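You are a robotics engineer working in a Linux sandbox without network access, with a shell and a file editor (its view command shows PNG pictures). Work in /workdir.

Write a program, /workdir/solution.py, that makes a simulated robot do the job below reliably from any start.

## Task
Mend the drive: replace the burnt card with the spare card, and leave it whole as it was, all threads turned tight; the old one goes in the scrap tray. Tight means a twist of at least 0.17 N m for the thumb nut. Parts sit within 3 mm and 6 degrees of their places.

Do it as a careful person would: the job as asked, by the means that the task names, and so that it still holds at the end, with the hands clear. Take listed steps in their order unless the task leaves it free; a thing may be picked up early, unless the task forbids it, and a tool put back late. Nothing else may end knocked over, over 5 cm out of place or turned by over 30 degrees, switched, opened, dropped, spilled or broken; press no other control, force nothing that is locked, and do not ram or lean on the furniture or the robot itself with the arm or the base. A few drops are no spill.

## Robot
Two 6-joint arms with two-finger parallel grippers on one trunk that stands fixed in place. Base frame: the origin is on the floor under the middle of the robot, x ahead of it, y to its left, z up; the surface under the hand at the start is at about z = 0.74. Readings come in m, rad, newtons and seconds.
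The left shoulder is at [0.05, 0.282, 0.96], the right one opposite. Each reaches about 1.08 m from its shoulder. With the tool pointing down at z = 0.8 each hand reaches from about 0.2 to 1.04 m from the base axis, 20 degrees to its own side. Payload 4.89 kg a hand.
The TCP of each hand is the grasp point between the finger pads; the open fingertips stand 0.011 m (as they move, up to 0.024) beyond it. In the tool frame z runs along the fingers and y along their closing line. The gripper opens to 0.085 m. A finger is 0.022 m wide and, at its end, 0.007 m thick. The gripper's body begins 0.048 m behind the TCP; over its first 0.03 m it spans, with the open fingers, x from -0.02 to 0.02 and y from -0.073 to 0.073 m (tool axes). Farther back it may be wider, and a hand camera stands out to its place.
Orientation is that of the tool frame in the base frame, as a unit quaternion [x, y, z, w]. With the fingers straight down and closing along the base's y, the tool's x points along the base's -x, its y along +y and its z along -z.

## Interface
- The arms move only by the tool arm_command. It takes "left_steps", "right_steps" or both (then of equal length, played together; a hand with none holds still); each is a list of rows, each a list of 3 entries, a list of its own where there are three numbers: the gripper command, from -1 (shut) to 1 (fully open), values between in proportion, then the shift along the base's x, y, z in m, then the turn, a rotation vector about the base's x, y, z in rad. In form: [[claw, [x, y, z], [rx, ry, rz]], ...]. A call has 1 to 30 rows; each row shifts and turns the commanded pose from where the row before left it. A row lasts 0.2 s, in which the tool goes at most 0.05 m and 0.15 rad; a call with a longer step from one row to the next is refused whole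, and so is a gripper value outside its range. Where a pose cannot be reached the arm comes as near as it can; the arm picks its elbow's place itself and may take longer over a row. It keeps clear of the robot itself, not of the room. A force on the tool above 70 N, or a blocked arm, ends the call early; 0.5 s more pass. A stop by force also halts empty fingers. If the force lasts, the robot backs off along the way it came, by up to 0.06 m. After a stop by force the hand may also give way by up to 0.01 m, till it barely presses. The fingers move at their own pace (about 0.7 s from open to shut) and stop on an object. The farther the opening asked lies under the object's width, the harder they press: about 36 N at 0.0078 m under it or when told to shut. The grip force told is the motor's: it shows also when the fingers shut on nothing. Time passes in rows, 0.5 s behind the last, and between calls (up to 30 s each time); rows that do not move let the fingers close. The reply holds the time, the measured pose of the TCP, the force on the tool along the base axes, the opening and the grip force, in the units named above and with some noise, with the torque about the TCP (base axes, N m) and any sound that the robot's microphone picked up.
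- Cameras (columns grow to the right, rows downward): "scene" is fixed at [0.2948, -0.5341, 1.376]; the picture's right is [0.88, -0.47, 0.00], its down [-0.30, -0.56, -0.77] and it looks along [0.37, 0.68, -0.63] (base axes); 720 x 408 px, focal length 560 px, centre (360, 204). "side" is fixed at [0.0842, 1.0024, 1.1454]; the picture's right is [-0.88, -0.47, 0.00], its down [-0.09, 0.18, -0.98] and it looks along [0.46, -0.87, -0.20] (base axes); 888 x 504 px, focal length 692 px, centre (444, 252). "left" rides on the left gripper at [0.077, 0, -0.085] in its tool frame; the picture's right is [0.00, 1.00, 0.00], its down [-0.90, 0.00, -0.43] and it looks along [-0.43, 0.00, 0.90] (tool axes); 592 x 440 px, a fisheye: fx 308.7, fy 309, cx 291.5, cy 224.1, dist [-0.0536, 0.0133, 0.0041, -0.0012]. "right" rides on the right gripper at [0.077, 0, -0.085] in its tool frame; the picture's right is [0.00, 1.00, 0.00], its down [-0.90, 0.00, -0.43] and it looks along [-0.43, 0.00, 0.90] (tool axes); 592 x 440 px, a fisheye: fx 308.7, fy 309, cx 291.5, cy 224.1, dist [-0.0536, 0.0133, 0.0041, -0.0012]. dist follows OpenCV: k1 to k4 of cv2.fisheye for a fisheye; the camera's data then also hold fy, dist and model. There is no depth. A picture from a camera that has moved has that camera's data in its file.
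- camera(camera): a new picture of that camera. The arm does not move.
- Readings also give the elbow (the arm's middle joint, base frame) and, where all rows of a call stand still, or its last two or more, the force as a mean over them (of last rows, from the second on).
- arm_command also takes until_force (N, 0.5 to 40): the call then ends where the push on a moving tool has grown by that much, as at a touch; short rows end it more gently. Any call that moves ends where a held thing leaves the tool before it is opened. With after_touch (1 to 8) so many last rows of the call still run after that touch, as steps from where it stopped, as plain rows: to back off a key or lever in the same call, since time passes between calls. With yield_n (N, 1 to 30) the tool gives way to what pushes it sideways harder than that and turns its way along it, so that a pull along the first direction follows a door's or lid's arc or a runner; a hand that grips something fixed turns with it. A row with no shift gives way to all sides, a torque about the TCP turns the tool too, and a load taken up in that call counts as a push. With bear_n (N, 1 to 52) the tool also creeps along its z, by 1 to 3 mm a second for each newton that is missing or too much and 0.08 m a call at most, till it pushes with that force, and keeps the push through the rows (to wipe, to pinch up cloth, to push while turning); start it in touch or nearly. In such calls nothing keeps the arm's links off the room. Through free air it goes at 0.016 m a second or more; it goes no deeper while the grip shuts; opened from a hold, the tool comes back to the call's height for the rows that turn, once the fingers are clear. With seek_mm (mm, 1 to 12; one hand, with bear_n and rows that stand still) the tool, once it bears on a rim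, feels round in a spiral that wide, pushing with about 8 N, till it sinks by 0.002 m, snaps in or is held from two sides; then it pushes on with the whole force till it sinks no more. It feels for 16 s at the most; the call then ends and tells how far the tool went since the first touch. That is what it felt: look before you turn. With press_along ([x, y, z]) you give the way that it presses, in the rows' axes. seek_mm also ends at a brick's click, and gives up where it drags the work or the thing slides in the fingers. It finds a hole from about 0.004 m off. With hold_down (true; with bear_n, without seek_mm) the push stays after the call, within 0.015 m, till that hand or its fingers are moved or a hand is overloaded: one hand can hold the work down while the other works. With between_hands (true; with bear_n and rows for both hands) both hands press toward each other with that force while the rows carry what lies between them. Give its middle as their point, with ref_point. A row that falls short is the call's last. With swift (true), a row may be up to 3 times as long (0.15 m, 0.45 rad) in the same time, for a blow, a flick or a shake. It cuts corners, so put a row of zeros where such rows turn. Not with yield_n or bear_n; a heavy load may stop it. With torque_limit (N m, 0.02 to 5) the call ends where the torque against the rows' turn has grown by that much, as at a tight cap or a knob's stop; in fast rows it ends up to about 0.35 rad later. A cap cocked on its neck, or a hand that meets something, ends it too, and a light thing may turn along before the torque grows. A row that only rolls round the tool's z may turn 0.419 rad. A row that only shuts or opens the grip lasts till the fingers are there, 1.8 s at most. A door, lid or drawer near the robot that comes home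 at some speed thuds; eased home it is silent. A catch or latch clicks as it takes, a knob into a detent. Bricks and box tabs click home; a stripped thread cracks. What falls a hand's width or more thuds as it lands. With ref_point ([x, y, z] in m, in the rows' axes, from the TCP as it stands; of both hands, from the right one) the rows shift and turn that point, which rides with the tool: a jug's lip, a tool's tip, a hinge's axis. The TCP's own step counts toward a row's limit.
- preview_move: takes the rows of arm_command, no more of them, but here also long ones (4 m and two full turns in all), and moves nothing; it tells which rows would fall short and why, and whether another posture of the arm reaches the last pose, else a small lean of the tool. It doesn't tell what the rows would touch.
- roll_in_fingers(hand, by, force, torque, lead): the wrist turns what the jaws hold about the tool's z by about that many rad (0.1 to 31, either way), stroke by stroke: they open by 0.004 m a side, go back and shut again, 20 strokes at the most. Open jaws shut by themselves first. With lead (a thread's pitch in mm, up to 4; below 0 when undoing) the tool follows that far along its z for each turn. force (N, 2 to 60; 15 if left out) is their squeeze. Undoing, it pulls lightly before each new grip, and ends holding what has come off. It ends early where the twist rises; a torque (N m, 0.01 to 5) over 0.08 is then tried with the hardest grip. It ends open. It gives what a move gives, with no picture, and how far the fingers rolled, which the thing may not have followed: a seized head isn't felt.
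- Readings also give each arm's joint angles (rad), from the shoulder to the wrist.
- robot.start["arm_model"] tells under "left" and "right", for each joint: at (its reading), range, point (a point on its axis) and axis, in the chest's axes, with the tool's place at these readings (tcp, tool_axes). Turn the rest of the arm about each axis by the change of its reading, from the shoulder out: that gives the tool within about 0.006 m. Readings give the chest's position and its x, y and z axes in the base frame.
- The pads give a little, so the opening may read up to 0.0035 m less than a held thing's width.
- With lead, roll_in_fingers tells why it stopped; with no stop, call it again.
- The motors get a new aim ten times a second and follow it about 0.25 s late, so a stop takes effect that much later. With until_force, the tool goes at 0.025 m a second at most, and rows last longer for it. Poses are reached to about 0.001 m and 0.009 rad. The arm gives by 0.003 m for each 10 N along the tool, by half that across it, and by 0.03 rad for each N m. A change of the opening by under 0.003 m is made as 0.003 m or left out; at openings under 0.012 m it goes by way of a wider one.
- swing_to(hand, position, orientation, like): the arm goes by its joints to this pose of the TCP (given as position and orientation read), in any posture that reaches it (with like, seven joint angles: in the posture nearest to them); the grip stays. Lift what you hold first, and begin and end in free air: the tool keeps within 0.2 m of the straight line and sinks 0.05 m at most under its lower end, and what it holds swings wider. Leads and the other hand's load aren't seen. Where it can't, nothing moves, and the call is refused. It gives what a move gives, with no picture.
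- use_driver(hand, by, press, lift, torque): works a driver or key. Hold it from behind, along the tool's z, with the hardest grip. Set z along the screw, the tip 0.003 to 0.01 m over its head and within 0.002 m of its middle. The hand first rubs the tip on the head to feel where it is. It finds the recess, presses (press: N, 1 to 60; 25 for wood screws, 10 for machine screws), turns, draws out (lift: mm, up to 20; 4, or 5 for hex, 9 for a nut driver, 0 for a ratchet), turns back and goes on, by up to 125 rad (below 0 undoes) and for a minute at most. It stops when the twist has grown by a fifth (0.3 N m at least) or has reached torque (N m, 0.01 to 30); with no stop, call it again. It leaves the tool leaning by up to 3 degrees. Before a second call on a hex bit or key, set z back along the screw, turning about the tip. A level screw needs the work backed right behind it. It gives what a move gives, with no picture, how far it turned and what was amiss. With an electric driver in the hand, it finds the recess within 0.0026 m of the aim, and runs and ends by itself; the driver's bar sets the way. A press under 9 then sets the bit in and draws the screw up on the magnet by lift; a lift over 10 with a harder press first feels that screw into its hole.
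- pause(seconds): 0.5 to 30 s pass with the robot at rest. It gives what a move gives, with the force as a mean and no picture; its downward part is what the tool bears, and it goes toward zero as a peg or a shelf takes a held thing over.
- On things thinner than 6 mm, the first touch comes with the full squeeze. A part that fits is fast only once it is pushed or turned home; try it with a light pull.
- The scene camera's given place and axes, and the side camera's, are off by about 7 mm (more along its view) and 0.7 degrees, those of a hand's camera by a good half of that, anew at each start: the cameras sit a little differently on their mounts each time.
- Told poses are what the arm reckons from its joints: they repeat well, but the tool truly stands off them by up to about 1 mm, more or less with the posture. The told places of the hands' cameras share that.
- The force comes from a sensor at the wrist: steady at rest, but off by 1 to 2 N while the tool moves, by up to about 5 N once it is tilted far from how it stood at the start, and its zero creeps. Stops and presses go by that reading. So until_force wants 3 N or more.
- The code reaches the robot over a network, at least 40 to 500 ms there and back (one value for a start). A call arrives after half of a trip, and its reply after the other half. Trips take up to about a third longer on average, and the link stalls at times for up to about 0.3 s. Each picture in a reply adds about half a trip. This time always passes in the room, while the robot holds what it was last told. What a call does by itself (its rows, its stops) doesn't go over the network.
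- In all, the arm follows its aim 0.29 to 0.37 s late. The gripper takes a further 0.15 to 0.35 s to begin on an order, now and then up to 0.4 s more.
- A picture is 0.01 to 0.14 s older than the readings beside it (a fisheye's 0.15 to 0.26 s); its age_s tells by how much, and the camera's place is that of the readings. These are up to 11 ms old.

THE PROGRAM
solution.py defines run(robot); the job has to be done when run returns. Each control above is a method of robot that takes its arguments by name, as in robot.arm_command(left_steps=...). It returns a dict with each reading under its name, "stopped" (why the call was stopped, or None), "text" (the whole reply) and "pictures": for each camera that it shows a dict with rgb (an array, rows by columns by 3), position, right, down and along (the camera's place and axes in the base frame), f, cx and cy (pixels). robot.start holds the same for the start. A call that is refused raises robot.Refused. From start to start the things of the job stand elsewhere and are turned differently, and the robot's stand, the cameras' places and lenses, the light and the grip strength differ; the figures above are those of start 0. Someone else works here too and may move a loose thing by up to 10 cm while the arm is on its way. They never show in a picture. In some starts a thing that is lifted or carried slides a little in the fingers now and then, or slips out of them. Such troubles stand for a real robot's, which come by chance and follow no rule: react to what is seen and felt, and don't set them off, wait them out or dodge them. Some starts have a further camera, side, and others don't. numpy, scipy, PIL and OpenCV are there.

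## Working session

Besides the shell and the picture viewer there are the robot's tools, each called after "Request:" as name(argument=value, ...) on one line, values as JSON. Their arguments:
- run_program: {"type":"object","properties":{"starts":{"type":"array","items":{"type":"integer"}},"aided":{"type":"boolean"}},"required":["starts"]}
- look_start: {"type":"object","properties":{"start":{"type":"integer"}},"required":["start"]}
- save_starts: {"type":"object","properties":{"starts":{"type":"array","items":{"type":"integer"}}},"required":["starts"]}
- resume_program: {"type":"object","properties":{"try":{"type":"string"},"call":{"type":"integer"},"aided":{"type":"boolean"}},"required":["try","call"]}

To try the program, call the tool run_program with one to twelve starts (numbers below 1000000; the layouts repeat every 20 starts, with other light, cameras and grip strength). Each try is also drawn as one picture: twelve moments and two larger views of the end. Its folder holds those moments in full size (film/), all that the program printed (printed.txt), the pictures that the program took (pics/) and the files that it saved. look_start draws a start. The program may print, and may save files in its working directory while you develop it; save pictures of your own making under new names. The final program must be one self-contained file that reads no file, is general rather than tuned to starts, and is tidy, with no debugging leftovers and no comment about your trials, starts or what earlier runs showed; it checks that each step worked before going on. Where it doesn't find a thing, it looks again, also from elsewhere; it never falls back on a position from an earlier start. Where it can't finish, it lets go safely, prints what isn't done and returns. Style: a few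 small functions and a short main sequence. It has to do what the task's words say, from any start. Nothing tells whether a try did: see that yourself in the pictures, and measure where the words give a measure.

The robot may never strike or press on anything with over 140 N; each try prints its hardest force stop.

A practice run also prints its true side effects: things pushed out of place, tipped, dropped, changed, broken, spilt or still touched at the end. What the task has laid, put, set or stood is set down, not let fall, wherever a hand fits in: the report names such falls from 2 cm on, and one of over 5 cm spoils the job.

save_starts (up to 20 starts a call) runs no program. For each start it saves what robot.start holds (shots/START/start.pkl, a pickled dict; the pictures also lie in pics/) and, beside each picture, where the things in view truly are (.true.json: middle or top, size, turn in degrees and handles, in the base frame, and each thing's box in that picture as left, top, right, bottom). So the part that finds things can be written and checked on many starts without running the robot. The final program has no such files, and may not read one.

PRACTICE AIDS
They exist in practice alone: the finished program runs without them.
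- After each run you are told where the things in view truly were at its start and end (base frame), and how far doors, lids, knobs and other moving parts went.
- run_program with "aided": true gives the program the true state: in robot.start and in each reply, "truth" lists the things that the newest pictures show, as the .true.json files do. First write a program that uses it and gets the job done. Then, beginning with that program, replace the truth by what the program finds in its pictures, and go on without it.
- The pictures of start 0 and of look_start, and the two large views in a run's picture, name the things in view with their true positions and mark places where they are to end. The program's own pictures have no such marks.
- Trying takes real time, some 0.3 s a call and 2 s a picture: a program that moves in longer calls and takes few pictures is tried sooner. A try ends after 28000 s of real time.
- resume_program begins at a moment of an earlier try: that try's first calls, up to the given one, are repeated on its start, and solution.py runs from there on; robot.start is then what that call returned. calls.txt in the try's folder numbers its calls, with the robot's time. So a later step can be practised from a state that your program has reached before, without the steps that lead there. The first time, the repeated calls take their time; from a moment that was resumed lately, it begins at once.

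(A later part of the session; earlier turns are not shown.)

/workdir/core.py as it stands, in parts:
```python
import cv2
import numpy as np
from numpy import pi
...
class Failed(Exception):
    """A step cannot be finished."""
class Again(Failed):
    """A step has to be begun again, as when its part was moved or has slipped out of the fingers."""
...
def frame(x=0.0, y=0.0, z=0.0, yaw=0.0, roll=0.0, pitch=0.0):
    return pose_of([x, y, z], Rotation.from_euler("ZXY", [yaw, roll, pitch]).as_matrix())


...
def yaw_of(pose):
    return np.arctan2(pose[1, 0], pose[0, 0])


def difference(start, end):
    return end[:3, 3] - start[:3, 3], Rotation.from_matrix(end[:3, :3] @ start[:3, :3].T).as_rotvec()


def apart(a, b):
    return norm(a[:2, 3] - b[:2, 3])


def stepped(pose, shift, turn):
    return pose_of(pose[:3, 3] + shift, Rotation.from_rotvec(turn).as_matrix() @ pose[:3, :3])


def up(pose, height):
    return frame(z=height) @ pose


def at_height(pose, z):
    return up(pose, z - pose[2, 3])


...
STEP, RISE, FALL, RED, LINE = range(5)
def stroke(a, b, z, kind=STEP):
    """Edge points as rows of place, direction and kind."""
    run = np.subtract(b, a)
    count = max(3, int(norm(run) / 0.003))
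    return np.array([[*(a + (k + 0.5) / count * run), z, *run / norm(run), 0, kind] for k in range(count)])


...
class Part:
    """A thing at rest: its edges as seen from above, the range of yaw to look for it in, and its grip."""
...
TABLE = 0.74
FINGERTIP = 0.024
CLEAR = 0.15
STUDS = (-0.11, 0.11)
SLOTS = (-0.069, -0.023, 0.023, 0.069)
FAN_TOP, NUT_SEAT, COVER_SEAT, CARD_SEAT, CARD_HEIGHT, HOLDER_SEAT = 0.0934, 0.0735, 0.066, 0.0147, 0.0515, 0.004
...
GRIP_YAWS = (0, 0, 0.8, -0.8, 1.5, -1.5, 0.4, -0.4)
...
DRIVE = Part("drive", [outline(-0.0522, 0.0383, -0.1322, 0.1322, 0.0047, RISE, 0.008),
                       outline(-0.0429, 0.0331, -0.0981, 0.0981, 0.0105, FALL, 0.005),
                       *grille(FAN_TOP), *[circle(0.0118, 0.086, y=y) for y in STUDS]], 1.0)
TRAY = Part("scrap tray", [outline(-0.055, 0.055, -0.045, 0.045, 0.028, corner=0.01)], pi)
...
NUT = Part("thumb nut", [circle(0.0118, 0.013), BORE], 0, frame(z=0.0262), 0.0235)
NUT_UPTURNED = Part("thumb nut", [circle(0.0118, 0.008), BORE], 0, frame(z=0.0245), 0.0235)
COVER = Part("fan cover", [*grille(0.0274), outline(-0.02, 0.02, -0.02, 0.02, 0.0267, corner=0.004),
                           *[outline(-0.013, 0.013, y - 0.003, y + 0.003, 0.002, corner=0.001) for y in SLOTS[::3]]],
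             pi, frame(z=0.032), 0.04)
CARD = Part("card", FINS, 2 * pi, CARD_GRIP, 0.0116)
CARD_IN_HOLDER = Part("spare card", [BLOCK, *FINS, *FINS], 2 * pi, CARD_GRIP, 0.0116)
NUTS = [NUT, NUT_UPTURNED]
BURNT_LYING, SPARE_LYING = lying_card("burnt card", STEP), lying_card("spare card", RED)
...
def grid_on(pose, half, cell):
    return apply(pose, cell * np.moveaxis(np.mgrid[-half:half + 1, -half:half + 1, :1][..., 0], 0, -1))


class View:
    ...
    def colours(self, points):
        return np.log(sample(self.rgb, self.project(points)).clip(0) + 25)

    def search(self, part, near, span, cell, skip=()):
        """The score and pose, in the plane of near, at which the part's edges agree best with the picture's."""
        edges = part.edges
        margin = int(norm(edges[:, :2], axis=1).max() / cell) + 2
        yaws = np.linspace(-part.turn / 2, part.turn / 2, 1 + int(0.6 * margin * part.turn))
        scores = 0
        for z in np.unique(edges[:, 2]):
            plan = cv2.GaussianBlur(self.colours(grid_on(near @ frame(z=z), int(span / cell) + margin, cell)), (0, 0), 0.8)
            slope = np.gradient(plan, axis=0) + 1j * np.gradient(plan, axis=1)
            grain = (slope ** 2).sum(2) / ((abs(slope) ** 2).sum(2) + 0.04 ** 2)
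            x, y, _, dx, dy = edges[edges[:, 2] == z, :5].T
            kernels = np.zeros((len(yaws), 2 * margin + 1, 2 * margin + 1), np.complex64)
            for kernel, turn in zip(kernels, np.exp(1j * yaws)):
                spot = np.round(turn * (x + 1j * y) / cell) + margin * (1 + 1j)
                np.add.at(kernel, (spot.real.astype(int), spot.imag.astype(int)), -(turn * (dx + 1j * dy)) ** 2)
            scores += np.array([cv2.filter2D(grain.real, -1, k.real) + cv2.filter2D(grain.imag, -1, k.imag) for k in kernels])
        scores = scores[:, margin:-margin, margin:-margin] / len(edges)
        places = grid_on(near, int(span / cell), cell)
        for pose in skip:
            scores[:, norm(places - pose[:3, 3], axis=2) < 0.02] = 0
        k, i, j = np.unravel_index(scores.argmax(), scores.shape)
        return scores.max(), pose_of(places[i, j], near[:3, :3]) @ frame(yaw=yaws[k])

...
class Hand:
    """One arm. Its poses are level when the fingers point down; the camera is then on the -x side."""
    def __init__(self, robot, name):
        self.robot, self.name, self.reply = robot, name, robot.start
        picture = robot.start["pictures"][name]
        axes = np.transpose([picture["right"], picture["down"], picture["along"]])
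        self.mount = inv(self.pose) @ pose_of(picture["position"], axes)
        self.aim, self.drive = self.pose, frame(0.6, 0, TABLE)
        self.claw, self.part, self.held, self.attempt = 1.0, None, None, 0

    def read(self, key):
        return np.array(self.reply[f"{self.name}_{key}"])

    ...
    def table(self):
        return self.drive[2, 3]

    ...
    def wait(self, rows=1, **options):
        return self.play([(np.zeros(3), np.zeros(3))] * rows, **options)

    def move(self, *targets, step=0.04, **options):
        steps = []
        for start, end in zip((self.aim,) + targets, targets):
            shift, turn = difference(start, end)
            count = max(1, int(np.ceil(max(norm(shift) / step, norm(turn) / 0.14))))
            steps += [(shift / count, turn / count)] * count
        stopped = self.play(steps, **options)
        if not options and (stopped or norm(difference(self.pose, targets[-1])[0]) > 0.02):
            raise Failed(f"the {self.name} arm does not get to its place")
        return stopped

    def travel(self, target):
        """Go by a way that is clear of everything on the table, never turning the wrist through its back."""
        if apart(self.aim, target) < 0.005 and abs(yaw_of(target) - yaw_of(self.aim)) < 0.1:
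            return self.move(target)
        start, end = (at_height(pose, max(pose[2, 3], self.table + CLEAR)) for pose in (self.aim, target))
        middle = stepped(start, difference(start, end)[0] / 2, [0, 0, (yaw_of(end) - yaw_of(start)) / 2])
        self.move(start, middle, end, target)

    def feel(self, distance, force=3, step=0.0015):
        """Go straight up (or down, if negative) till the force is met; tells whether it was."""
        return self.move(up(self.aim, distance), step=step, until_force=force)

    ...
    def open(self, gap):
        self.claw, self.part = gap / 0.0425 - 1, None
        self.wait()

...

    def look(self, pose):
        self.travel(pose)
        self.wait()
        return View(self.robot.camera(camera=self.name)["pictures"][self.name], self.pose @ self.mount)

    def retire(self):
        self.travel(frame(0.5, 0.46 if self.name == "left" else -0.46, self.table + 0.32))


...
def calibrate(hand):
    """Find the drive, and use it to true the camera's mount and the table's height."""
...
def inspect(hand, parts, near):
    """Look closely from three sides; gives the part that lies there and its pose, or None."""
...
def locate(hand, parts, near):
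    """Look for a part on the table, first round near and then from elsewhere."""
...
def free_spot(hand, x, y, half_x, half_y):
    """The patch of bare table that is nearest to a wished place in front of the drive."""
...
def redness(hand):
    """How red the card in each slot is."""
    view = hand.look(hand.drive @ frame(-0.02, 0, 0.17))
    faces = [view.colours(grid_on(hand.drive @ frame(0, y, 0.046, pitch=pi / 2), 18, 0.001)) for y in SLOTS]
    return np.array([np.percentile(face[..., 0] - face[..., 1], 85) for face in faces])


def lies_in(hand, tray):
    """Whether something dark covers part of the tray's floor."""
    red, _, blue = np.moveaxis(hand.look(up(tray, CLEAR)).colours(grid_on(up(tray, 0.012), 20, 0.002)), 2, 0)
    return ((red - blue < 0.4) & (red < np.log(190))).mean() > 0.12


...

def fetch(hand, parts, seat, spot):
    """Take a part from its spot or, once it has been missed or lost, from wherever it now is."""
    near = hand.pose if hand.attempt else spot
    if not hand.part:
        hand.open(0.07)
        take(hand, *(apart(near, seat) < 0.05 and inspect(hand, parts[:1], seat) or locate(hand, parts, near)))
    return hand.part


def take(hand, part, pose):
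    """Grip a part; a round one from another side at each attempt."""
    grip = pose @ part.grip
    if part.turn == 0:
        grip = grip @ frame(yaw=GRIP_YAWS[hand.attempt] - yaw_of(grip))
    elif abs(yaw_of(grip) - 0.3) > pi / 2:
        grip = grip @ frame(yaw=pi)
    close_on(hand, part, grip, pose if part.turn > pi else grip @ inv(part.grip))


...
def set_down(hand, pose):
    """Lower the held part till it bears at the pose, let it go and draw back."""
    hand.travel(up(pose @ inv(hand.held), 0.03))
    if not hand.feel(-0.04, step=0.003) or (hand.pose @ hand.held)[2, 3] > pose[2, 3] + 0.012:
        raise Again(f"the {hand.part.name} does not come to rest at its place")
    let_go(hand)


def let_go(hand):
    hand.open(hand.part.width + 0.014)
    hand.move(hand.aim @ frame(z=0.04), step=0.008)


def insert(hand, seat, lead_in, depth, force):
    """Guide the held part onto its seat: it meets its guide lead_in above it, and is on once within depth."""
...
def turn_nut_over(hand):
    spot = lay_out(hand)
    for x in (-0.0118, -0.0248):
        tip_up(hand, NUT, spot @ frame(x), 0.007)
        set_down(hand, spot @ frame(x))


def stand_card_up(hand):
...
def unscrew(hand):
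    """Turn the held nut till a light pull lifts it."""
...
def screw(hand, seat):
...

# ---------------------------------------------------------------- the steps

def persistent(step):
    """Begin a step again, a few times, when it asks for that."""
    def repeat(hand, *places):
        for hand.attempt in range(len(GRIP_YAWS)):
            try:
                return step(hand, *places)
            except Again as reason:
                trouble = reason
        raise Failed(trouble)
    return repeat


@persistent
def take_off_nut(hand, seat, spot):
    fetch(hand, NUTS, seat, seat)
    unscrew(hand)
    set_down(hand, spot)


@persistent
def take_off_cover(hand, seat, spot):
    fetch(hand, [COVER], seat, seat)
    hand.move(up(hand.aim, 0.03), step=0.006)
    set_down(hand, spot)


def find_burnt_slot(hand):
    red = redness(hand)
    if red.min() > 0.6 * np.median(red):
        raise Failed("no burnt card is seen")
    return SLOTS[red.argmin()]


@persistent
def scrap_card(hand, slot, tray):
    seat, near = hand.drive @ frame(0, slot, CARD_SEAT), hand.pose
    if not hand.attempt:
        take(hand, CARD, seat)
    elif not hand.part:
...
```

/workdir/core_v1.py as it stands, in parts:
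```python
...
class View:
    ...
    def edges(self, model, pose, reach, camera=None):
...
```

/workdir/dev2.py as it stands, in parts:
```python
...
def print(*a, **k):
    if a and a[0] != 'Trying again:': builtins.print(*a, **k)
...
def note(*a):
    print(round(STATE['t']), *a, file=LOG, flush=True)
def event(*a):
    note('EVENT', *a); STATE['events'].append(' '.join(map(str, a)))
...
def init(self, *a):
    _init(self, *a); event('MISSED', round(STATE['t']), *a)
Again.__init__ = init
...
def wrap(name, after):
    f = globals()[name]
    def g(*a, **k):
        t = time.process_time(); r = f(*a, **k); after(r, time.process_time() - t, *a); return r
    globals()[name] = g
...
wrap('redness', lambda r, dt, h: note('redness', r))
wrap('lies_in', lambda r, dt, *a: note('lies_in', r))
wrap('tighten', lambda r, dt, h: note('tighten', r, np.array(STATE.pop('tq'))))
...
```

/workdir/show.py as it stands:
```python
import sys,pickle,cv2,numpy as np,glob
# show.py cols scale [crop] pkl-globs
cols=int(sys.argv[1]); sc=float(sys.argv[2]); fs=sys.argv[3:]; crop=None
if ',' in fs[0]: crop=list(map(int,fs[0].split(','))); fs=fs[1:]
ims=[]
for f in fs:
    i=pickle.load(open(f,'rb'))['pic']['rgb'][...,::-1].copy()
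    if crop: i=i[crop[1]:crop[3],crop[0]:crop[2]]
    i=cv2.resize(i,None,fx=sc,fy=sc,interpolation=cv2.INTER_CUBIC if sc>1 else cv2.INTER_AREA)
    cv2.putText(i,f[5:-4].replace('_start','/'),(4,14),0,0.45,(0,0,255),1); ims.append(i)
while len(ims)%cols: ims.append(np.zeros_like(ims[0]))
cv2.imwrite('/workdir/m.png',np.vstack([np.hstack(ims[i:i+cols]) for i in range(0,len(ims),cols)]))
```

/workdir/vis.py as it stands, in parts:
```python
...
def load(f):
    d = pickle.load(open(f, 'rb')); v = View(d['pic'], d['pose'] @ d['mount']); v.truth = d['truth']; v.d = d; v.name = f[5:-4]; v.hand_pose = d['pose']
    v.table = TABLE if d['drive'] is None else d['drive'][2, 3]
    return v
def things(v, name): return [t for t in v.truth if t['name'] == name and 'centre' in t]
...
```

```bash
cd /workdir; cat runs/017_start0/log.txt | cut -c1-220 | head -150
```

```text
6 search 1 drive 0.42 [604.  10.]
39     calibrate [3] True [  8.7  -0.9 117.4] [-0.1 -0.2  1.4]
39 calibrated [608.4  -0.4 740. ] 0.0002 0.8 3.7
48 search 7 drive 0.54 [608.   0.]
79     calibrate [3] True [  9.1  -0.5 117.2] [-0.4  0.1  1.4]
79 calibrated [609.   -0.1 739.8] -0.0019 0.8 3.1
97 inspect 16 NUT [ 609.  -110.   813.3] 1.2 tilt 0 [0.81 0.81 0.81] 0.6 ('thumb nut', [0.609, -0.11, 0.82], -90.0, 0)
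103     close_on [6] False [  -0.1 -110.1   99.5] [-0.4  0.3  0.5]
106     unscrew [6] True [  -0.1 -109.9   99.6] [-0.6 -0.4  0.3]
116     unscrew [6] True [   0.1 -110.1  100.4] [-0.7 -0.5 -0.1]
127     unscrew [6] True [  -0.1 -110.6  100.4] [-1.5  0.   0. ]
138     unscrew [6] True [   0.2 -110.2  101.1] [-0.1  0.6  0.1]
149     unscrew [6] True [   0.  -109.9  101.3] [-0.9 -0.6  0.1]
160     unscrew [6] True [   0.4 -109.8  101.6] [-0.9  0.1  0. ]
172     unscrew [6] True [   0.3 -110.2  102.1] [-0.6 -0.7  0.1]
183     unscrew [6] True [   0.2 -110.   103.3] [-0.7 -0.5  0. ]
194     unscrew [6] True [   0.2 -110.1  103.3] [-0.2 -0.2  0. ]
205     unscrew [6] True [   0.2 -110.1  103.7] [-0.9 -0.2 -0.1]
216     unscrew [6] False [  -0.2 -109.9  109.5] [-0.3 -0.2 -0.3]
224     set_down [3] True [-100.9 -110.1   26. ] [-0.1 -0.2  0.8]
246 inspect 20 NUT [609.  110.3 813.3] -0.1 tilt 0 [0.74 0.74 0.74] 0.3 ('thumb nut', [0.609, 0.11, 0.82], -90.0, 0)
252     close_on [6] False [ -0.6 110.6  99.6] [-0.7  0.1  0.5]
255     unscrew [6] True [ -0.6 110.2  99.7] [-0.4  0.2  0.4]
265     unscrew [6] True [ -0.3 110.   99.9] [ 0.4 -0.3  0.1]
276     unscrew [6] True [  0.  110.2 100.3] [ 0.  -0.6  0.1]
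287     unscrew [6] True [ -0.1 109.9 101. ] [ 1.  -0.9  0.1]
298     unscrew [6] True [  0.1 110.1 101.5] [ 0.1 -0.1  0.3]
309     unscrew [6] True [ -0.2 109.9 101.6] [ 0.3 -0.1 -0.1]
320     unscrew [6] True [ -0.2 110.1 102. ] [-1.   0.   0.2]
331     unscrew [6] True [ -0.2 110.  102.6] [-0.3  0.1  0. ]
342     unscrew [6] True [ -0.1 110.  102.9] [-0.5 -0.3  0.1]
353     unscrew [6] True [  0.3 110.7 104.4] [-0.7 -0.5  0.1]
364     unscrew [6] False [ -0.6 110.3 109.7] [0.  0.1 0. ]
372     set_down [3] True [-101.   110.2   26.5] [-0.2  0.7  1.3]
394 inspect 24 COVER [608.9   0.  805.8] 0.7 tilt 0 [0.85 0.85 0.85] 9.0 ('fan cover', [0.609, 0.0, 0.82], -90.0, 0)
408     close_on [6] False [ 0.   0.1 98.1] [-0.3 -0.2  0.3]
418     set_down [3] True [-170.     0.4   32. ] [0.1 0.2 0.7]
430 redness [0.1  0.42 0.39 0.36]
434 search 26 scrap tray 0.96 [692. 143.]
448 inspect 29 TRAY [694.2 142.7 740. ] -85.8 tilt 0 [0.74 0.91 0.72] 2.6 ('scrap tray', [0.695, 0.143, 0.754], 94.0, 0)
459     close_on [6] False [ -4.1 -70.3  59.7] [-0.1 -0.1  0.2]
462 heard pop
462 EVENT MISSED 462 the card slipped out of the fingers
465 heard thud
465 STOPPED stopped in row 10 (left hand): the held thing left the tool; the commanded pose is now the measured one
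470 search 30 burnt card 0.7 [546.  18.]
470 search 30 burnt card 0.56 [549.  19.]
489 inspect 33 burnt card0.04 [549.3  15.4 743.4] -112.5 tilt 21 [0.84 0.84 0.84 0.47 0.32 0.63] 5.0 ('burnt card', [0.553, 0.028, 0.75], -23.0, 90)
501     close_on [6] False [-68.9  19.3  30.5] [-2.4  0.6  2.5]
507 EVENT MISSED 507 the fingers did not close on the burnt card
513 search 34 burnt card 0.76 [548.  15.]
513 search 34 burnt card 0.6 [551.  16.]
532 inspect 37 burnt card0.04 [550.8  13.6 743.3] -108.4 tilt 22 [0.81 0.8  0.8  0.45 0.34 0.58] 5.5 ('burnt card', [0.553, 0.026, 0.75], -19.0, 90)
546     close_on [6] True [-68.5  18.   31. ] [-1.1 -0.3  0.7]
554 search 38 scrap tray 0.88 [694. 143.]
559     set_down [3] True [ 85.9 142.8  35.5] [ 0.3 -0.2  0.5]
565 lies_in True
574 search 40 card holder 0.92 [ 696. -154.]
588 inspect 43 HOLDER [ 693.8 -155.   743.3] -12.9 tilt 0 [0.99 0.99 0.99] 0.9 ('card holder', [0.694, -0.155, 0.751], -103.0, 0)
602 inspect 46 CARD_IN_HOLDER [ 694.  -155.1  743.8] -12.9 tilt 0 [1. 1. 1.] 2.6 ('card holder', [0.694, -0.155, 0.751], -103.0, 0)
613     close_on [6] False [  79.9 -154.2   49.6] [-0.4 -0.3  0.3]
623 heard snap
623     insert [14] True [ -4.8 -69.4  60.1] [0.5 0.8 0.1]
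623 inserted spare card [ 0.3  0.3 -0.2  4.2 -1.4  1.9]
633     plug_spare [12] True [  0.5 -69.2  89.7] [-0.1  0.4  1.4]
640 search 47 fan cover 0.42 [ 500. -105.]
647 search 48 fan cover 0.4 [ 506. -105.]
655 search 49 fan cover 0.38 [501. 115.]
664 search 50 fan cover 0.39 [437.  -0.]
674 search 51 fan cover 0.36 [666. 100.]
682 search 52 fan cover 0.43 [437.   2.]
691 search 53 fan cover 0.37 [ 506. -114.]
700 search 54 fan cover 0.37 [717. 182.]
709 search 55 fan cover 0.27 [579. -94.]
709 Traceback (most recent call last):
  File "solution.py", line 771, in run
    mend(left, right); print('done', round(STATE['t']), STATE['events'])
    ~~~~^^^^^^^^^^^^^
  File "solution.py", line 654, in mend
    put_on_cover(right, *cover)
    ~~~~~~~~~~~~^^^^^^^^^^^^^^^
  File "solution.py", line 551, in repeat
    return step(hand, *places)
  File "solution.py", line 624, in put_on_cover
    fetch(hand, [COVER], seat, spot)
    ~~~~~^^^^^^^^^^^^^^^^^^^^^^^^^^^
  File "solution.py", line 419, in fetch
    take(hand, *(apart(near, seat) < 0.05 and inspect(hand, parts[:1], seat) or locate(hand, parts, near)))
                                                                                ~~~~~~^^^^^^^^^^^^^^^^^^^
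  File "solution.py", line 379, in locate
    raise Failed(f"the {parts[0].name} is not found")
<run_path>.Failed: the fan cover is not found
```

```bash
cd /workdir; python show.py 2 1.3 runs/017_start0/046*.pkl runs/017_start0/049*.pkl runs/017_start16/042*.pkl runs/017_start35/038*.pkl; ls runs/017_start0
```

```text
000_l_calibrate.pkl
001_l_calibrate.pkl
002_l_calibrate.pkl
003_l_calibrate.pkl
004_l_calibrate.pkl
005_l_calibrate.pkl
006_r_calibrate.pkl
007_r_calibrate.pkl
008_r_calibrate.pkl
009_r_calibrate.pkl
010_r_calibrate.pkl
011_r_calibrate.pkl
012_r_free_spot.pkl
013_r_inspect.pkl
014_r_inspect.pkl
015_r_inspect.pkl
016_r_free_spot.pkl
017_r_inspect.pkl
018_r_inspect.pkl
019_r_inspect.pkl
020_r_free_spot.pkl
021_r_inspect.pkl
022_r_inspect.pkl
023_r_inspect.pkl
024_l_redness.pkl
025_l_locate.pkl
026_l_inspect.pkl
027_l_inspect.pkl
028_l_inspect.pkl
029_l_locate.pkl
030_l_inspect.pkl
031_l_inspect.pkl
032_l_inspect.pkl
033_l_locate.pkl
034_l_inspect.pkl
035_l_inspect.pkl
036_l_inspect.pkl
037_l_scrap_card.pkl
038_l_lies_in.pkl
039_r_locate.pkl
040_r_inspect.pkl
041_r_inspect.pkl
042_r_inspect.pkl
043_r_inspect.pkl
044_r_inspect.pkl
045_r_inspect.pkl
046_r_locate.pkl
047_r_locate.pkl
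048_r_locate.pkl
049_r_locate.pkl
050_r_locate.pkl
051_r_locate.pkl
052_r_locate.pkl
053_r_locate.pkl
054_r_locate.pkl
calls.txt
film
film.png
log.txt
pics
printed.txt
solution.py
```

View /workdir/m.png

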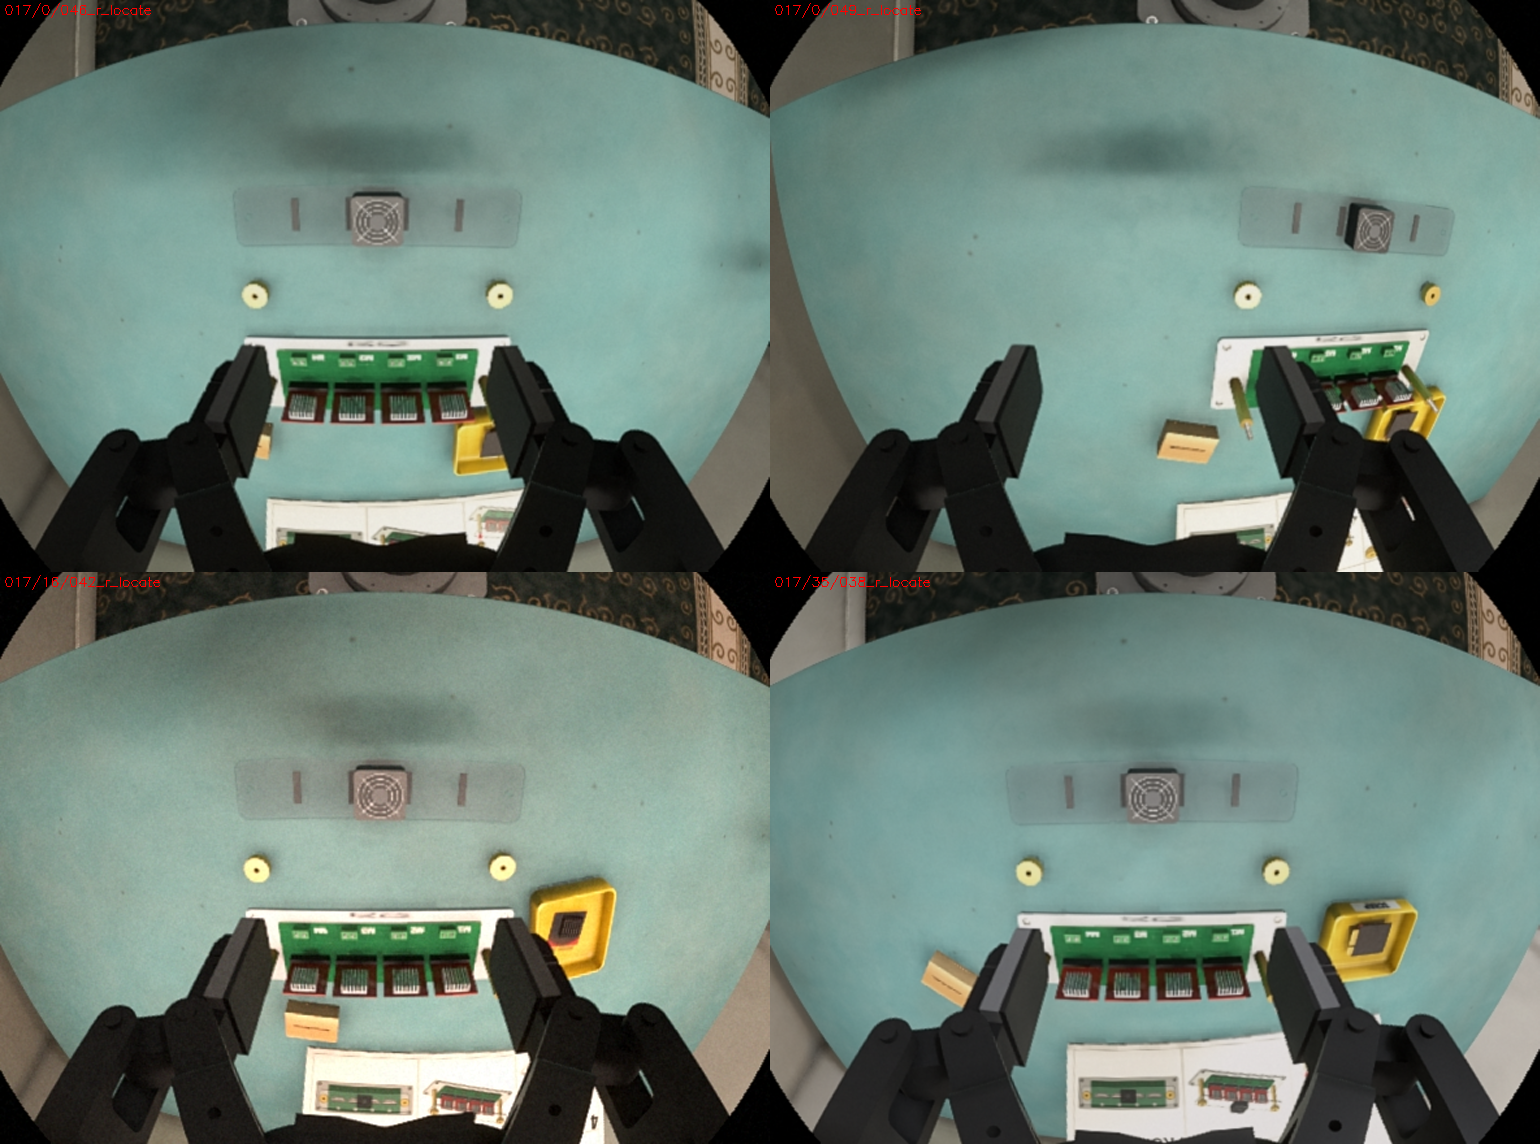

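```bash
cd /workdir; cat > v1.py <<'E'
from vis import *
import sys
fs = sorted(f for f in glob.glob('runs/017_start*/*_locate.pkl'))
steps = Part('c', [COVER.edges[COVER.edges[:,6]!=LINE]], pi)
plate = Part('c', [COVER.edges[COVER.edges[:,6]!=LINE], stroke((-0.026,-0.11),(-0.026,0.11),0.002)[::3], stroke((0.026,-0.11),(0.026,0.11),0.002)[::3]], pi)
from multiprocessing import Pool
def f(fn):
    v = load(fn); t = things(v, 'fan cover')
    if not t: return None
    t = t[0]; mid = frame(v.hand_pose[0,3]-0.05, v.hand_pose[1,3], v.table)
    out = [v.name, np.round((np.array(t['centre'])-mid[:3,3])*1000)[:2], t['size']]
    for p in (steps,):
        s, pose = v.search(p, mid, 0.2, 0.0015); s2, _ = v.search(p, mid, 0.2, 0.0015, [frame(*t['centre'][:2], v.table)])
        out += [round(float(s),2), round(norm(pose[:2,3]-t['centre'][:2])*1000), round(float(s2),2)]
    return out
cv2.setNumThreads(1)
with Pool() as P:
    for o in P.map(f, fs):
        if o: print(*o)
E
nproc; time python v1.py
```

```text
2
017_start0/025_l_locate [-200. -199.] [0.244, 0.052, 0.027] 0.47 184 0.47
017_start0/029_l_locate [-62.  -1.] [0.244, 0.052, 0.027] 0.77 2 0.49
017_start0/033_l_locate [-70.   0.] [0.244, 0.052, 0.027] 0.82 0 0.47
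017_start0/039_r_locate [-201.  200.] [0.244, 0.052, 0.027] 0.4 186 0.4
017_start0/046_r_locate [58. -0.] [0.244, 0.052, 0.027] 0.8 0 0.42
017_start0/047_r_locate [-62.   0.] [0.244, 0.052, 0.027] 0.77 0 0.47
017_start0/048_r_locate [  58. -200.] [0.244, 0.052, 0.027] 0.83 1 0.42
017_start0/049_r_locate [ 59. 199.] [0.244, 0.052, 0.027] 0.83 2 0.4
017_start0/050_r_locate [-201.   -0.] [0.244, 0.052, 0.027] 0.57 295 0.57
017_start0/051_r_locate [ -62. -200.] [0.244, 0.052, 0.027] 0.85 2 0.57
017_start0/052_r_locate [-61. 200.] [0.244, 0.052, 0.027] 0.75 2 0.37
017_start0/053_r_locate [-201. -200.] [0.244, 0.052, 0.027] 0.57 298 0.57
017_start0/054_r_locate [-201.  200.] [0.244, 0.052, 0.027] 0.41 185 0.41
017_start13/025_l_locate [-202. -199.] [0.244, 0.052, 0.027] 0.43 185 0.43
017_start13/026_l_locate [ -61. -199.] [0.244, 0.052, 0.027] 0.83 2 0.33
017_start13/027_l_locate [-201.    1.] [0.244, 0.052, 0.027] 0.48 182 0.48
017_start13/033_r_locate [-201.  200.] [0.244, 0.052, 0.027] 0.57 265 0.57
017_start13/040_r_locate [60. -0.] [0.244, 0.052, 0.027] 0.82 0 0.42
017_start13/041_r_locate [-59.  -1.] [0.244, 0.052, 0.027] 0.73 1 0.59
017_start13/042_r_locate [  60. -200.] [0.244, 0.052, 0.027] 0.83 1 0.37
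017_start13/043_r_locate [ 60. 199.] [0.244, 0.052, 0.027] 0.86 0 0.42
017_start13/044_r_locate [-200.   -1.] [0.244, 0.052, 0.027] 0.56 264 0.56
017_start13/045_r_locate [ -60. -201.] [0.244, 0.052, 0.027] 0.86 2 0.36
017_start13/046_r_locate [-60. 199.] [0.244, 0.052, 0.027] 0.77 1 0.43
017_start16/025_l_locate [-199. -201.] [0.244, 0.052, 0.027] 0.44 219 0.44
017_start16/029_l_locate [-59.  -0.] [0.244, 0.052, 0.027] 0.73 2 0.51
017_start16/035_r_locate [-199.  200.] [0.244, 0.052, 0.027] 0.4 175 0.4
017_start16/042_r_locate [61.  0.] [0.244, 0.052, 0.027] 0.79 1 0.55
017_start16/043_r_locate [-59.  -0.] [0.244, 0.052, 0.027] 0.74 1 0.57
017_start16/044_r_locate [ 60. 200.] [0.244, 0.052, 0.027] 0.79 1 0.37
017_start16/045_r_locate [  61. -200.] [0.244, 0.052, 0.027] 0.82 1 0.54
017_start16/046_r_locate [-199.   -1.] [0.244, 0.052, 0.027] 0.59 237 0.59
017_start16/047_r_locate [-60. 200.] [0.244, 0.052, 0.027] 0.8 0 0.36
017_start16/048_r_locate [ -59. -200.] [0.244, 0.052, 0.027] 0.84 1 0.61
017_start16/049_r_locate [-199.  199.] [0.244, 0.052, 0.027] 0.47 194 0.47
017_start16/050_r_locate [-199. -200.] [0.244, 0.052, 0.027] 0.6 246 0.6
017_start2/025_l_locate [-201. -200.] [0.244, 0.052, 0.027] 0.5 219 0.5
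017_start2/031_r_locate [-200.  199.] [0.244, 0.052, 0.027] 0.43 435 0.43
017_start2/041_r_locate [-60. 200.] [0.244, 0.052, 0.027] 0.81 1 0.41
017_start2/048_r_locate [60.  1.] [0.244, 0.052, 0.027] 0.81 1 0.38
017_start2/049_r_locate [-60.   1.] [0.244, 0.052, 0.027] 0.71 2 0.55
017_start2/050_r_locate [ 60. 201.] [0.244, 0.052, 0.027] 0.8 2 0.37
017_start2/051_r_locate [  60. -199.] [0.244, 0.052, 0.027] 0.84 1 0.52
017_start2/052_r_locate [-200.    0.] [0.244, 0.052, 0.027] 0.54 204 0.54
017_start2/053_r_locate [-60. 200.] [0.244, 0.052, 0.027] 0.78 2 0.35
017_start2/054_r_locate [ -59. -200.] [0.244, 0.052, 0.027] 0.85 1 0.56
017_start2/055_r_locate [-200.  200.] [0.244, 0.052, 0.027] 0.47 227 0.47
017_start21/019_r_locate [-29. 199.] [0.244, 0.052, 0.027] 0.45 120 0.45
017_start21/020_r_locate [110. 199.] [0.244, 0.052, 0.027] 0.39 71 0.39
017_start21/021_r_locate [-29.  -1.] [0.244, 0.052, 0.027] 0.47 108 0.47
017_start21/022_r_locate [110.  -1.] [0.244, 0.052, 0.027] 0.41 46 0.41
017_start21/023_r_locate [231. 199.] [0.244, 0.052, 0.027] 0.42 349 0.42
017_start21/024_r_locate [230.  -1.] [0.244, 0.052, 0.027] 0.45 87 0.45
017_start35/025_l_locate [-199. -200.] [0.244, 0.052, 0.027] 0.47 217 0.47
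017_start35/031_r_locate [-200.  200.] [0.244, 0.052, 0.027] 0.44 185 0.44
017_start35/038_r_locate [61.  1.] [0.244, 0.052, 0.027] 0.79 1 0.44
017_start35/039_r_locate [-60.   1.] [0.244, 0.052, 0.027] 0.74 1 0.5
017_start35/040_r_locate [  60. -200.] [0.244, 0.052, 0.027] 0.81 0 0.46
017_start35/041_r_locate [ 60. 201.] [0.244, 0.052, 0.027] 0.8 2 0.38
017_start35/042_r_locate [-200.    1.] [0.244, 0.052, 0.027] 0.53 181 0.53
017_start35/043_r_locate [ -60. -199.] [0.244, 0.052, 0.027] 0.8 1 0.56
017_start35/044_r_locate [-60. 201.] [0.244, 0.052, 0.027] 0.82 2 0.36
017_start35/045_r_locate [-200. -199.] [0.244, 0.052, 0.027] 0.57 282 0.57
017_start35/046_r_locate [-200.  201.] [0.244, 0.052, 0.027] 0.42 184 0.42
real	3m5.280s
user	5m36.636s
sys	0m13.070s
```

```bash
cd /workdir; grep -v "unscrew" runs/017_start21/log.txt | cut -c1-260 | head -40; tail -3 runs/017_start21/log.txt; grep -n "" runs/017_start21/calls.txt | tail -32 | cut -c1-260
```

```text
7 search 1 drive 0.55 [606. 100.]
41     calibrate [3] True [  8.5  99.6 117.3] [-0.1  1.  -0.6]
41 calibrated [608.7 100.  739.9] 0.0007 0.82 3.1
50 search 7 drive 0.55 [606. 100.]
84     calibrate [3] True [  8.2 100.  118.2] [-0.1  0.5  1. ]
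84 calibrated [608.8 100.5 740.8] -0.0002 0.82 3.7
104 inspect 16 NUT [608.7  -9.6 814.3] -2.5 tilt 0 [0.83 0.83 0.83] 0.4 ('thumb nut', [0.609, -0.01, 0.82], -90.0, 0)
110     close_on [6] False [  -0.2 -110.3   99.5] [ 0.   0.4 -0.1]
231 EVENT MISSED 231 the thumb nut slipped out of the fingers
233 STOPPED stopped in row 6 (right hand): the held thing left the tool; the commanded pose is now the measured one
235 heard thud
248 inspect NONE 19 thumb nut [608.73  -9.5  814.3 ] [0.3  0.36 0.32] 0.5
252 search 20 thumb nut 0.38 [568. -24.]
252 search 20 thumb nut 0.39 [621.  19.]
256 search 21 thumb nut 0.42 [491. -66.]
256 search 21 thumb nut 0.4 [635. -23.]
260 search 22 thumb nut 0.53 [598. 138.]
260 search 22 thumb nut 0.5 [607. 243.]
264 search 23 thumb nut 0.51 [674. 100.]
264 search 23 thumb nut 0.53 [652. 243.]
268 search 24 thumb nut 0.49 [ 244. -291.]
268 search 24 thumb nut 0.53 [578.  73.]
272 search 25 thumb nut 0.5 [238. -99.]
272 search 25 thumb nut 0.51 [578.  20.]
275 MOVE FAILED [0.63 0.26 0.98] [0.69 0.3  0.98] -0.00022602894225541077 [0.72 1.22 0.   0.05 1.28 1.57 0.72] time: 274.8
left_position: [0.4994, 0.4598, 1.0601]
left_orientation: [0.0, 1.0, 0.001, -0.001]
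left_wrist_force: [0.7, 0.9, -0.7]
left_wrist_torque: [-0.11, 0.09, 0.0]
left_finger_gap: 0.0
left_grasp_force: 29.0
left_joint angles: [-0.398, -0.15, 0.0, 1.92, 1.77, 1.573, -0.398]
left_elbow: [0.0041,
275 Traceback (most recent call last):
  File "solution.py", line 771, in run
    mend(left, right); print('done', round(STATE['t']), STATE['events'])
    ~~~~^^^^^^^^^^^^^
  File "solution.py", line 646, in mend
    take_off_nut(right, *nuts[-1])
    ~~~~~~~~~~~~^^^^^^^^^^^^^^^^^^
    raise Failed(f"the {self.name} arm does not get to its place")
<run_path>.Failed: the right arm does not get to its place

121:121 229.5 s arm_command
122:122 231.2 s arm_command
123:123 233.0 s arm_command
124:124 234.9 s arm_command
125:125 237.3 s arm_command
126:126 238.4 s arm_command
127:127 238.6 s camera
128:128 243.2 s arm_command
129:129 244.2 s arm_command
130:130 244.4 s camera
131:131 247.4 s arm_command
132:132 248.5 s arm_command
133:133 248.7 s camera
134:134 251.3 s arm_command
135:135 252.4 s arm_command
136:136 252.6 s camera
137:137 254.9 s arm_command
138:138 255.9 s arm_command
139:139 256.1 s camera
140:140 259.2 s arm_command
141:141 260.2 s arm_command
142:142 260.5 s camera
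143:143 262.7 s arm_command
144:144 263.7 s arm_command
145:145 263.9 s camera
146:146 266.6 s arm_command
147:147 267.7 s arm_command
148:148 267.9 s camera
149:149 270.6 s arm_command
150:150 271.6 s arm_command
151:151 271.9 s camera
152:152 274.8 s arm_command
```

```bash
cd /workdir; grep -H -E "slip|left the tool" runs/0*/log.txt runs/0*/printed.txt 2>/dev/null | cut -c1-220 | head -60
```

```text
runs/014_start21/log.txt:183 STOPPED stopped in row 6 (right hand): the held thing left the tool; the commanded pose is now the measured one
runs/014_start21/log.txt:    raise Missed("a part slipped out of the fingers")
runs/014_start21/log.txt:<run_path>.Missed: a part slipped out of the fingers
runs/014_start29/log.txt:281 STOPPED stopped in row 9 (right hand): the held thing left the tool; the commanded pose is now the measured one
runs/014_start29/log.txt:    raise Missed("a part slipped out of the fingers")
runs/014_start29/log.txt:<run_path>.Missed: a part slipped out of the fingers
runs/014_start30/log.txt:415 STOPPED stopped in row 5 (right hand): the held thing left the tool; the commanded pose is now the measured one
runs/014_start30/log.txt:    raise Missed("a part slipped out of the fingers")
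runs/014_start30/log.txt:<run_path>.Missed: a part slipped out of the fingers
runs/014_start35/log.txt:276 STOPPED stopped in row 1 (right hand): the held thing left the tool; the commanded pose is now the measured one
runs/014_start35/log.txt:    raise Missed("a part slipped out of the fingers")
runs/014_start35/log.txt:<run_path>.Missed: a part slipped out of the fingers
runs/016_start0/log.txt:458 EVENT MISSED 458 the card slipped out of the fingers
runs/016_start0/log.txt:461 STOPPED stopped in row 8 (left hand): the held thing left the tool; the commanded pose is now the measured one
runs/017_start0/log.txt:462 EVENT MISSED 462 the card slipped out of the fingers
runs/017_start0/log.txt:465 STOPPED stopped in row 10 (left hand): the held thing left the tool; the commanded pose is now the measured one
runs/017_start16/log.txt:542 EVENT MISSED 542 the card slipped out of the fingers
runs/017_start16/log.txt:544 STOPPED stopped in row 8 (left hand): the held thing left the tool; the commanded pose is now the measured one
runs/017_start21/log.txt:231 EVENT MISSED 231 the thumb nut slipped out of the fingers
runs/017_start21/log.txt:233 STOPPED stopped in row 6 (right hand): the held thing left the tool; the commanded pose is now the measured one
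runs/014_start21/printed.txt:Not done: Missed('a part slipped out of the fingers') 182.9
runs/014_start29/printed.txt:Not done: Missed('a part slipped out of the fingers') 280.9
runs/014_start30/printed.txt:Not done: Missed('a part slipped out of the fingers') 415.1
runs/014_start35/printed.txt:Not done: Missed('a part slipped out of the fingers') 276.2
runs/016_start0/printed.txt:Not done: Failed('the spare card is not home') 584 ['MISSED 458 the card slipped out of the fingers']
runs/017_start0/printed.txt:Not done: Failed('the fan cover is not found') 709 ['MISSED 462 the card slipped out of the fingers', 'MISSED 507 the fingers did not close on the burnt card']
runs/017_start16/printed.txt:Not done: Failed('the fan cover is not found') 773 ['MISSED 542 the card slipped out of the fingers']
runs/017_start21/printed.txt:Not done: Failed('the right arm does not get to its place') 275 ['MISSED 231 the thumb nut slipped out of the fingers']
```

```bash
cd /workdir; python - <<'E'
import re
s = open('core.py').read()
def rep(a, b):
    global s
    assert s.count(a) == 1, (s.count(a), a)
    s = s.replace(a, b)
rep('''        edges = part.edges
        margin''', '''        edges = part.edges if cell <= 0.001 else part.edges[part.edges[:, 6] != LINE]
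        margin''')
rep('''        self.aim, self.drive = self.pose, frame(0.6, 0, TABLE)
''', '''        self.aim, self.drive = self.pose, frame(0.6, 0, TABLE)
        self.shoulder = frame(0.05, 0.282 if name == "left" else -0.282)
''')
rep('''        self.claw, self.part, self.held, self.attempt = 1.0, None, None, 0
''', '''        self.claw, self.part, self.held, self.mishaps = 1.0, None, None, []
''')
rep('''        """Go by a way that is clear of everything on the table, never turning the wrist through its back."""
        if apart(self.aim, target) < 0.005 and abs(yaw_of(target) - yaw_of(self.aim)) < 0.1:
            return self.move(target)
        start, end = (at_height(pose, max(pose[2, 3], self.table + CLEAR)) for pose in (self.aim, target))
        middle = stepped(start, difference(start, end)[0] / 2, [0, 0, (yaw_of(end) - yaw_of(start)) / 2])
        self.move(start, middle, end, target)
''', '''        """Go over everything on the table, never turning the wrist through its back; with a part, low and slowly."""
        height, step = (0.1 - self.held[2, 3], 0.012) if self.part else (CLEAR, 0.04)
        if apart(self.aim, target) < 0.005 and abs(yaw_of(target) - yaw_of(self.aim)) < 0.1:
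            return self.move(target, step=step)
        start, end = (at_height(pose, max(pose[2, 3], self.table + height)) for pose in (self.aim, target))
        middle = stepped(start, difference(start, end)[0] / 2, [0, 0, (yaw_of(end) - yaw_of(start)) / 2])
        self.move(start, middle, end, target, step=step)
''')
rep('''    def move(self, *targets, step=0.04, **options):''', '''    def move(self, *targets, step=0.012, **options):''')
rep('''    def look(self, pose):
        self.travel(pose)
        self.wait()
''', '''    def look(self, pose):
        """Take a picture from the pose, or from as near to it as the arm reaches."""
        excess = max(0, 1 - REACH / apart(pose, self.shoulder))
        self.travel(frame(*excess * (self.shoulder - pose)[:2, 3]) @ pose)
        self.wait()
''')
rep('''        self.travel(frame(0.5, 0.46 if self.name == "left" else -0.46, self.table + 0.32))
''', '''        self.travel(frame(0.5, 1.63 * self.shoulder[1, 3], self.table + 0.32))
''')
rep('''CLEAR = 0.15
''', '''CLEAR = 0.15
REACH = 0.78
''')
rep('''def lies_in(hand, tray):
    """Whether something dark covers part of the tray's floor."""
    red, _, blue = np.moveaxis(hand.look(up(tray, CLEAR)).colours(grid_on(up(tray, 0.012), 20, 0.002)), 2, 0)
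    return ((red - blue < 0.4) & (red < np.log(190))).mean() > 0.12
''', '''def check_tray(hand, near):
    """Where the tray now stands, and whether something dark covers part of its floor."""
    view = hand.look(up(near, CLEAR))
    score, tray = view.search(TRAY, near, 0.12, 0.0015)
    if score < 0.55:
        return check_tray(hand, frame(*locate(hand, [TRAY], near)[1][:3, 3]))
    red, _, blue = np.moveaxis(view.colours(grid_on(up(tray, 0.012), 20, 0.002)), 2, 0)
    return frame(*tray[:3, 3]), ((red - blue < 0.4) & (red < np.log(190))).mean() > 0.12
''')
rep('''def fetch(hand, parts, seat, spot):
    """Take a part from its spot or, once it has been missed or lost, from wherever it now is."""
    near = hand.pose if hand.attempt else spot
    if not hand.part:
        hand.open(0.07)
        take(hand, *(apart(near, seat) < 0.05 and inspect(hand, parts[:1], seat) or locate(hand, parts, near)))
    return hand.part
''', '''def fetch(hand, seated, seat, loose, near):
    """Take a part from where it was last: seated on its seat, or in one of its loose shapes on the table."""
    near = hand.mishaps[-1] if hand.mishaps else near
    if not hand.part:
        hand.open(0.07)
        take(hand, *(apart(near, seat) < 0.05 and inspect(hand, [seated], seat) or locate(hand, loose, near)))
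''')
rep('GRIP_YAWS[hand.attempt]', 'GRIP_YAWS[len(hand.mishaps)]')
i = s.index('# ---------------------------------------------------------------- the steps')
s = s[:i] + '''# ---------------------------------------------------------------- the steps

def persistent(step):
    """Begin a step again, a few times, when it asks for that; the hand keeps the places where it had to."""
    def repeat(hand, *places):
        hand.mishaps = []
        while True:
            try:
                return step(hand, *places)
            except Again:
                hand.mishaps.append(hand.pose)
                if len(hand.mishaps) == len(GRIP_YAWS):
                    raise
    return repeat


@persistent
def take_off_nut(hand, y):
    seat, spot = hand.drive @ frame(0, y, NUT_SEAT), free_spot(hand, -0.1, y, 0.04, 0.04)
    fetch(hand, NUT, seat, NUTS, seat)
    unscrew(hand)
    set_down(hand, spot)
    return spot


@persistent
def take_off_cover(hand):
    seat, spot = up(hand.drive, COVER_SEAT), free_spot(hand, -0.17, 0, 0.04, 0.137)
    fetch(hand, COVER, seat, [COVER], seat)
    hand.move(up(hand.aim, 0.03), step=0.006)
    set_down(hand, spot)
    return spot


def find_burnt_slot(hand):
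    red = redness(hand)
    if red.min() > 0.6 * np.median(red):
        raise Failed("no burnt card is seen")
    return SLOTS[red.argmin()]


@persistent
def scrap_card(hand, slot):
    seat = hand.drive @ frame(0, slot, CARD_SEAT)
    tray, filled = check_tray(hand, frame(*locate(hand, [TRAY], hand.drive @ frame(y=0.2))[1][:3, 3]))
    if not hand.mishaps:
        take(hand, CARD, seat)
    elif filled and not hand.part:
        return
    fetch(hand, CARD, seat, BURNT_LYING, seat)
    hand.move(up(hand.aim, 0.015), step=0.003)
    if apart(hand.aim, seat) < 0.01:
        front = hand.drive @ frame(-0.09, slot, 0.1) @ frame(yaw=yaw_of(inv(seat) @ hand.aim @ hand.held))
        hand.move(at_height(hand.aim, hand.table + 0.12), at_height(front @ inv(hand.held), hand.table + 0.12))
        hand.travel(frame(front[0, 3], tray[1, 3], hand.table + CLEAR))
    tray = check_tray(hand, tray)[0]
    if hand.part is CARD:
        set_down(hand, tray @ frame(0, -0.02, 0.005, roll=-0.5) @ frame(yaw=-pi / 2))
    else:
        set_down(hand, up(tray, 0.004) @ hand.part.grip @ hand.held)
    if not check_tray(hand, tray)[1]:
        raise Again("the burnt card is not in the tray")


@persistent
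def plug_spare(hand, slot):
    seat = hand.drive @ frame(0, slot, CARD_SEAT)
    fetch(hand, CARD, seat, [CARD_IN_HOLDER, *SPARE_LYING], hand.drive @ frame(y=-0.2))
    if hand.part in SPARE_LYING:
        stand_card_up(hand)
        raise Again("the spare card had to be stood up")
    hand.move(up(hand.aim, 0.025), step=0.005)
    insert(hand, seat, 0.007, 0.0045, 14)
    let_go(hand)
    top = seat @ frame(z=CARD_HEIGHT + FINGERTIP, yaw=yaw_of(inv(seat) @ hand.aim))
    hand.open(0)
    hand.move(up(top, 0.01))
    if not hand.feel(-0.02, 12, 0.001) or abs(hand.pose[2, 3] - top[2, 3]) > 0.002:
        raise Again("the spare card is not home")


@persistent
def put_on_cover(hand, spot):
    seat = up(hand.drive, COVER_SEAT)
    fetch(hand, COVER, seat, [COVER], spot)
    insert(hand, seat, 0.0205, 0.01, 6)
    let_go(hand)


@persistent
def put_on_nut(hand, y, spot):
    seat = hand.drive @ frame(0, y, NUT_SEAT)
    fetch(hand, NUT, seat, NUTS, spot)
    if hand.part is NUT_UPTURNED:
        turn_nut_over(hand)
        raise Again("a thumb nut had to be turned over")
    unscrew(hand)
    insert(hand, seat, 0.0175, 0.012, 6)
    screw(hand, seat)


def withdraw(hand):
    """Lay down what is still in the hand, and take the hand away."""
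    with suppress(Failed, hand.robot.Refused):
        if hand.part:
            hand.feel(-0.25, step=0.005)
            let_go(hand)
    with suppress(Failed, hand.robot.Refused):
        hand.retire()


def mend(left, right, todo):
    for hand, other in ((left, right), (right, left)):
        other.retire()
        calibrate(hand)
    nut_spots = [take_off_nut(right, y) for y in STUDS]
    cover_spot = take_off_cover(right)
    right.retire()
    todo.pop(0)
    slot = find_burnt_slot(left)
    scrap_card(left, slot)
    left.retire()
    todo.pop(0)
    plug_spare(right, slot)
    todo.pop(0)
    put_on_cover(right, cover_spot)
    todo.pop(0)
    for y, spot in zip(STUDS, nut_spots):
        put_on_nut(right, y, spot)
    todo.pop(0)


def run(robot):
    hands = Hand(robot, "left"), Hand(robot, "right")
    todo = ["open the drive", "scrap the burnt card", "plug in the spare", "put the cover on", "tighten the nuts"]
    try:
        mend(*hands, todo)
    except (Failed, robot.Refused) as reason:
        print(f"Stopped: {reason}. Not done: {', '.join(todo)}.")
    for hand in hands:
        withdraw(hand)
'''
s = s.replace("import cv2\n", "from contextlib import suppress\n\nimport cv2\n", 1)
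open('core.py', 'w').write(s)

d = open('dev2.py').read()
d = d.replace('''def look(self, pose):
    self.travel(pose); self.wait()
''', '''def look(self, pose):
    excess = max(0, 1 - REACH / apart(pose, self.shoulder))
    self.travel(frame(*excess * (self.shoulder - pose)[:2, 3]) @ pose); self.wait()
''')
d = d.replace("wrap('lies_in', lambda r, dt, *a: note('lies_in', r))", "wrap('check_tray', lambda r, dt, *a: note('check_tray', r[1]))")
d = d.replace("mend(left, right); print(", "mend(left, right, [0] * 9); right.retire(); print(")
d = d.replace("event('MISSED', round(STATE['t']), *a)", "event(round(STATE['t']), *a)")
open('dev2.py', 'w').write(d)
E
grep -h "search.*drive" runs/017*/log.txt | head -12; cat > v2.py <<'E'
from vis import *
for fn in sorted(glob.glob('runs/01[67]_start*/00[06]_*calibrate.pkl')):
    v = load(fn); s, p = v.search(DRIVE, frame(0.59, 0, TABLE), 0.18, 0.002); print(v.name, round(float(s),2), p[:2,3]*1000, round(yaw_of(p),2))
E
python v2.py
```

```text
6 search 1 drive 0.42 [604.  10.]
48 search 7 drive 0.54 [608.   0.]
6 search 1 drive 0.55 [608.  52.]
48 search 7 drive 0.51 [610.  52.]
6 search 1 drive 0.53 [614. -48.]
54 search 7 drive 0.53 [604. -52.]
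6 search 1 drive 0.51 [706.   0.]
45 search 7 drive 0.51 [702.  -6.]
7 search 1 drive 0.55 [606. 100.]
50 search 7 drive 0.55 [606. 100.]
5 search 1 drive 0.57 [604. -94.]
45 search 7 drive 0.53 [608. -96.]
016_start0/000_l_calibrate 0.5 [604.  10.] 0.0
016_start0/006_r_calibrate 0.63 [608.   0.] 0.0
016_start13/000_l_calibrate 0.67 [608.  52.] 0.0
016_start13/006_r_calibrate 0.63 [610.  50.] 0.0
016_start2/000_l_calibrate 0.63 [708.   2.] 0.0
016_start2/006_r_calibrate 0.59 [702.  -4.] 0.0
017_start0/000_l_calibrate 0.51 [604.   6.] 0.02
017_start0/006_r_calibrate 0.64 [608.   0.] 0.0
017_start13/000_l_calibrate 0.68 [608.  52.] 0.0
017_start13/006_r_calibrate 0.61 [610.  52.] 0.0
017_start16/000_l_calibrate 0.63 [612. -48.] 0.0
017_start16/006_r_calibrate 0.63 [604. -52.] 0.0
017_start2/000_l_calibrate 0.63 [708.   2.] 0.0
017_start2/006_r_calibrate 0.6 [702.  -6.] 0.02
017_start21/000_l_calibrate 0.69 [608. 102.] 0.0
017_start21/006_r_calibrate 0.71 [606. 102.] 0.0
017_start35/000_l_calibrate 0.72 [604. -96.] 0.0
017_start35/006_r_calibrate 0.69 [608. -98.] 0.0
```

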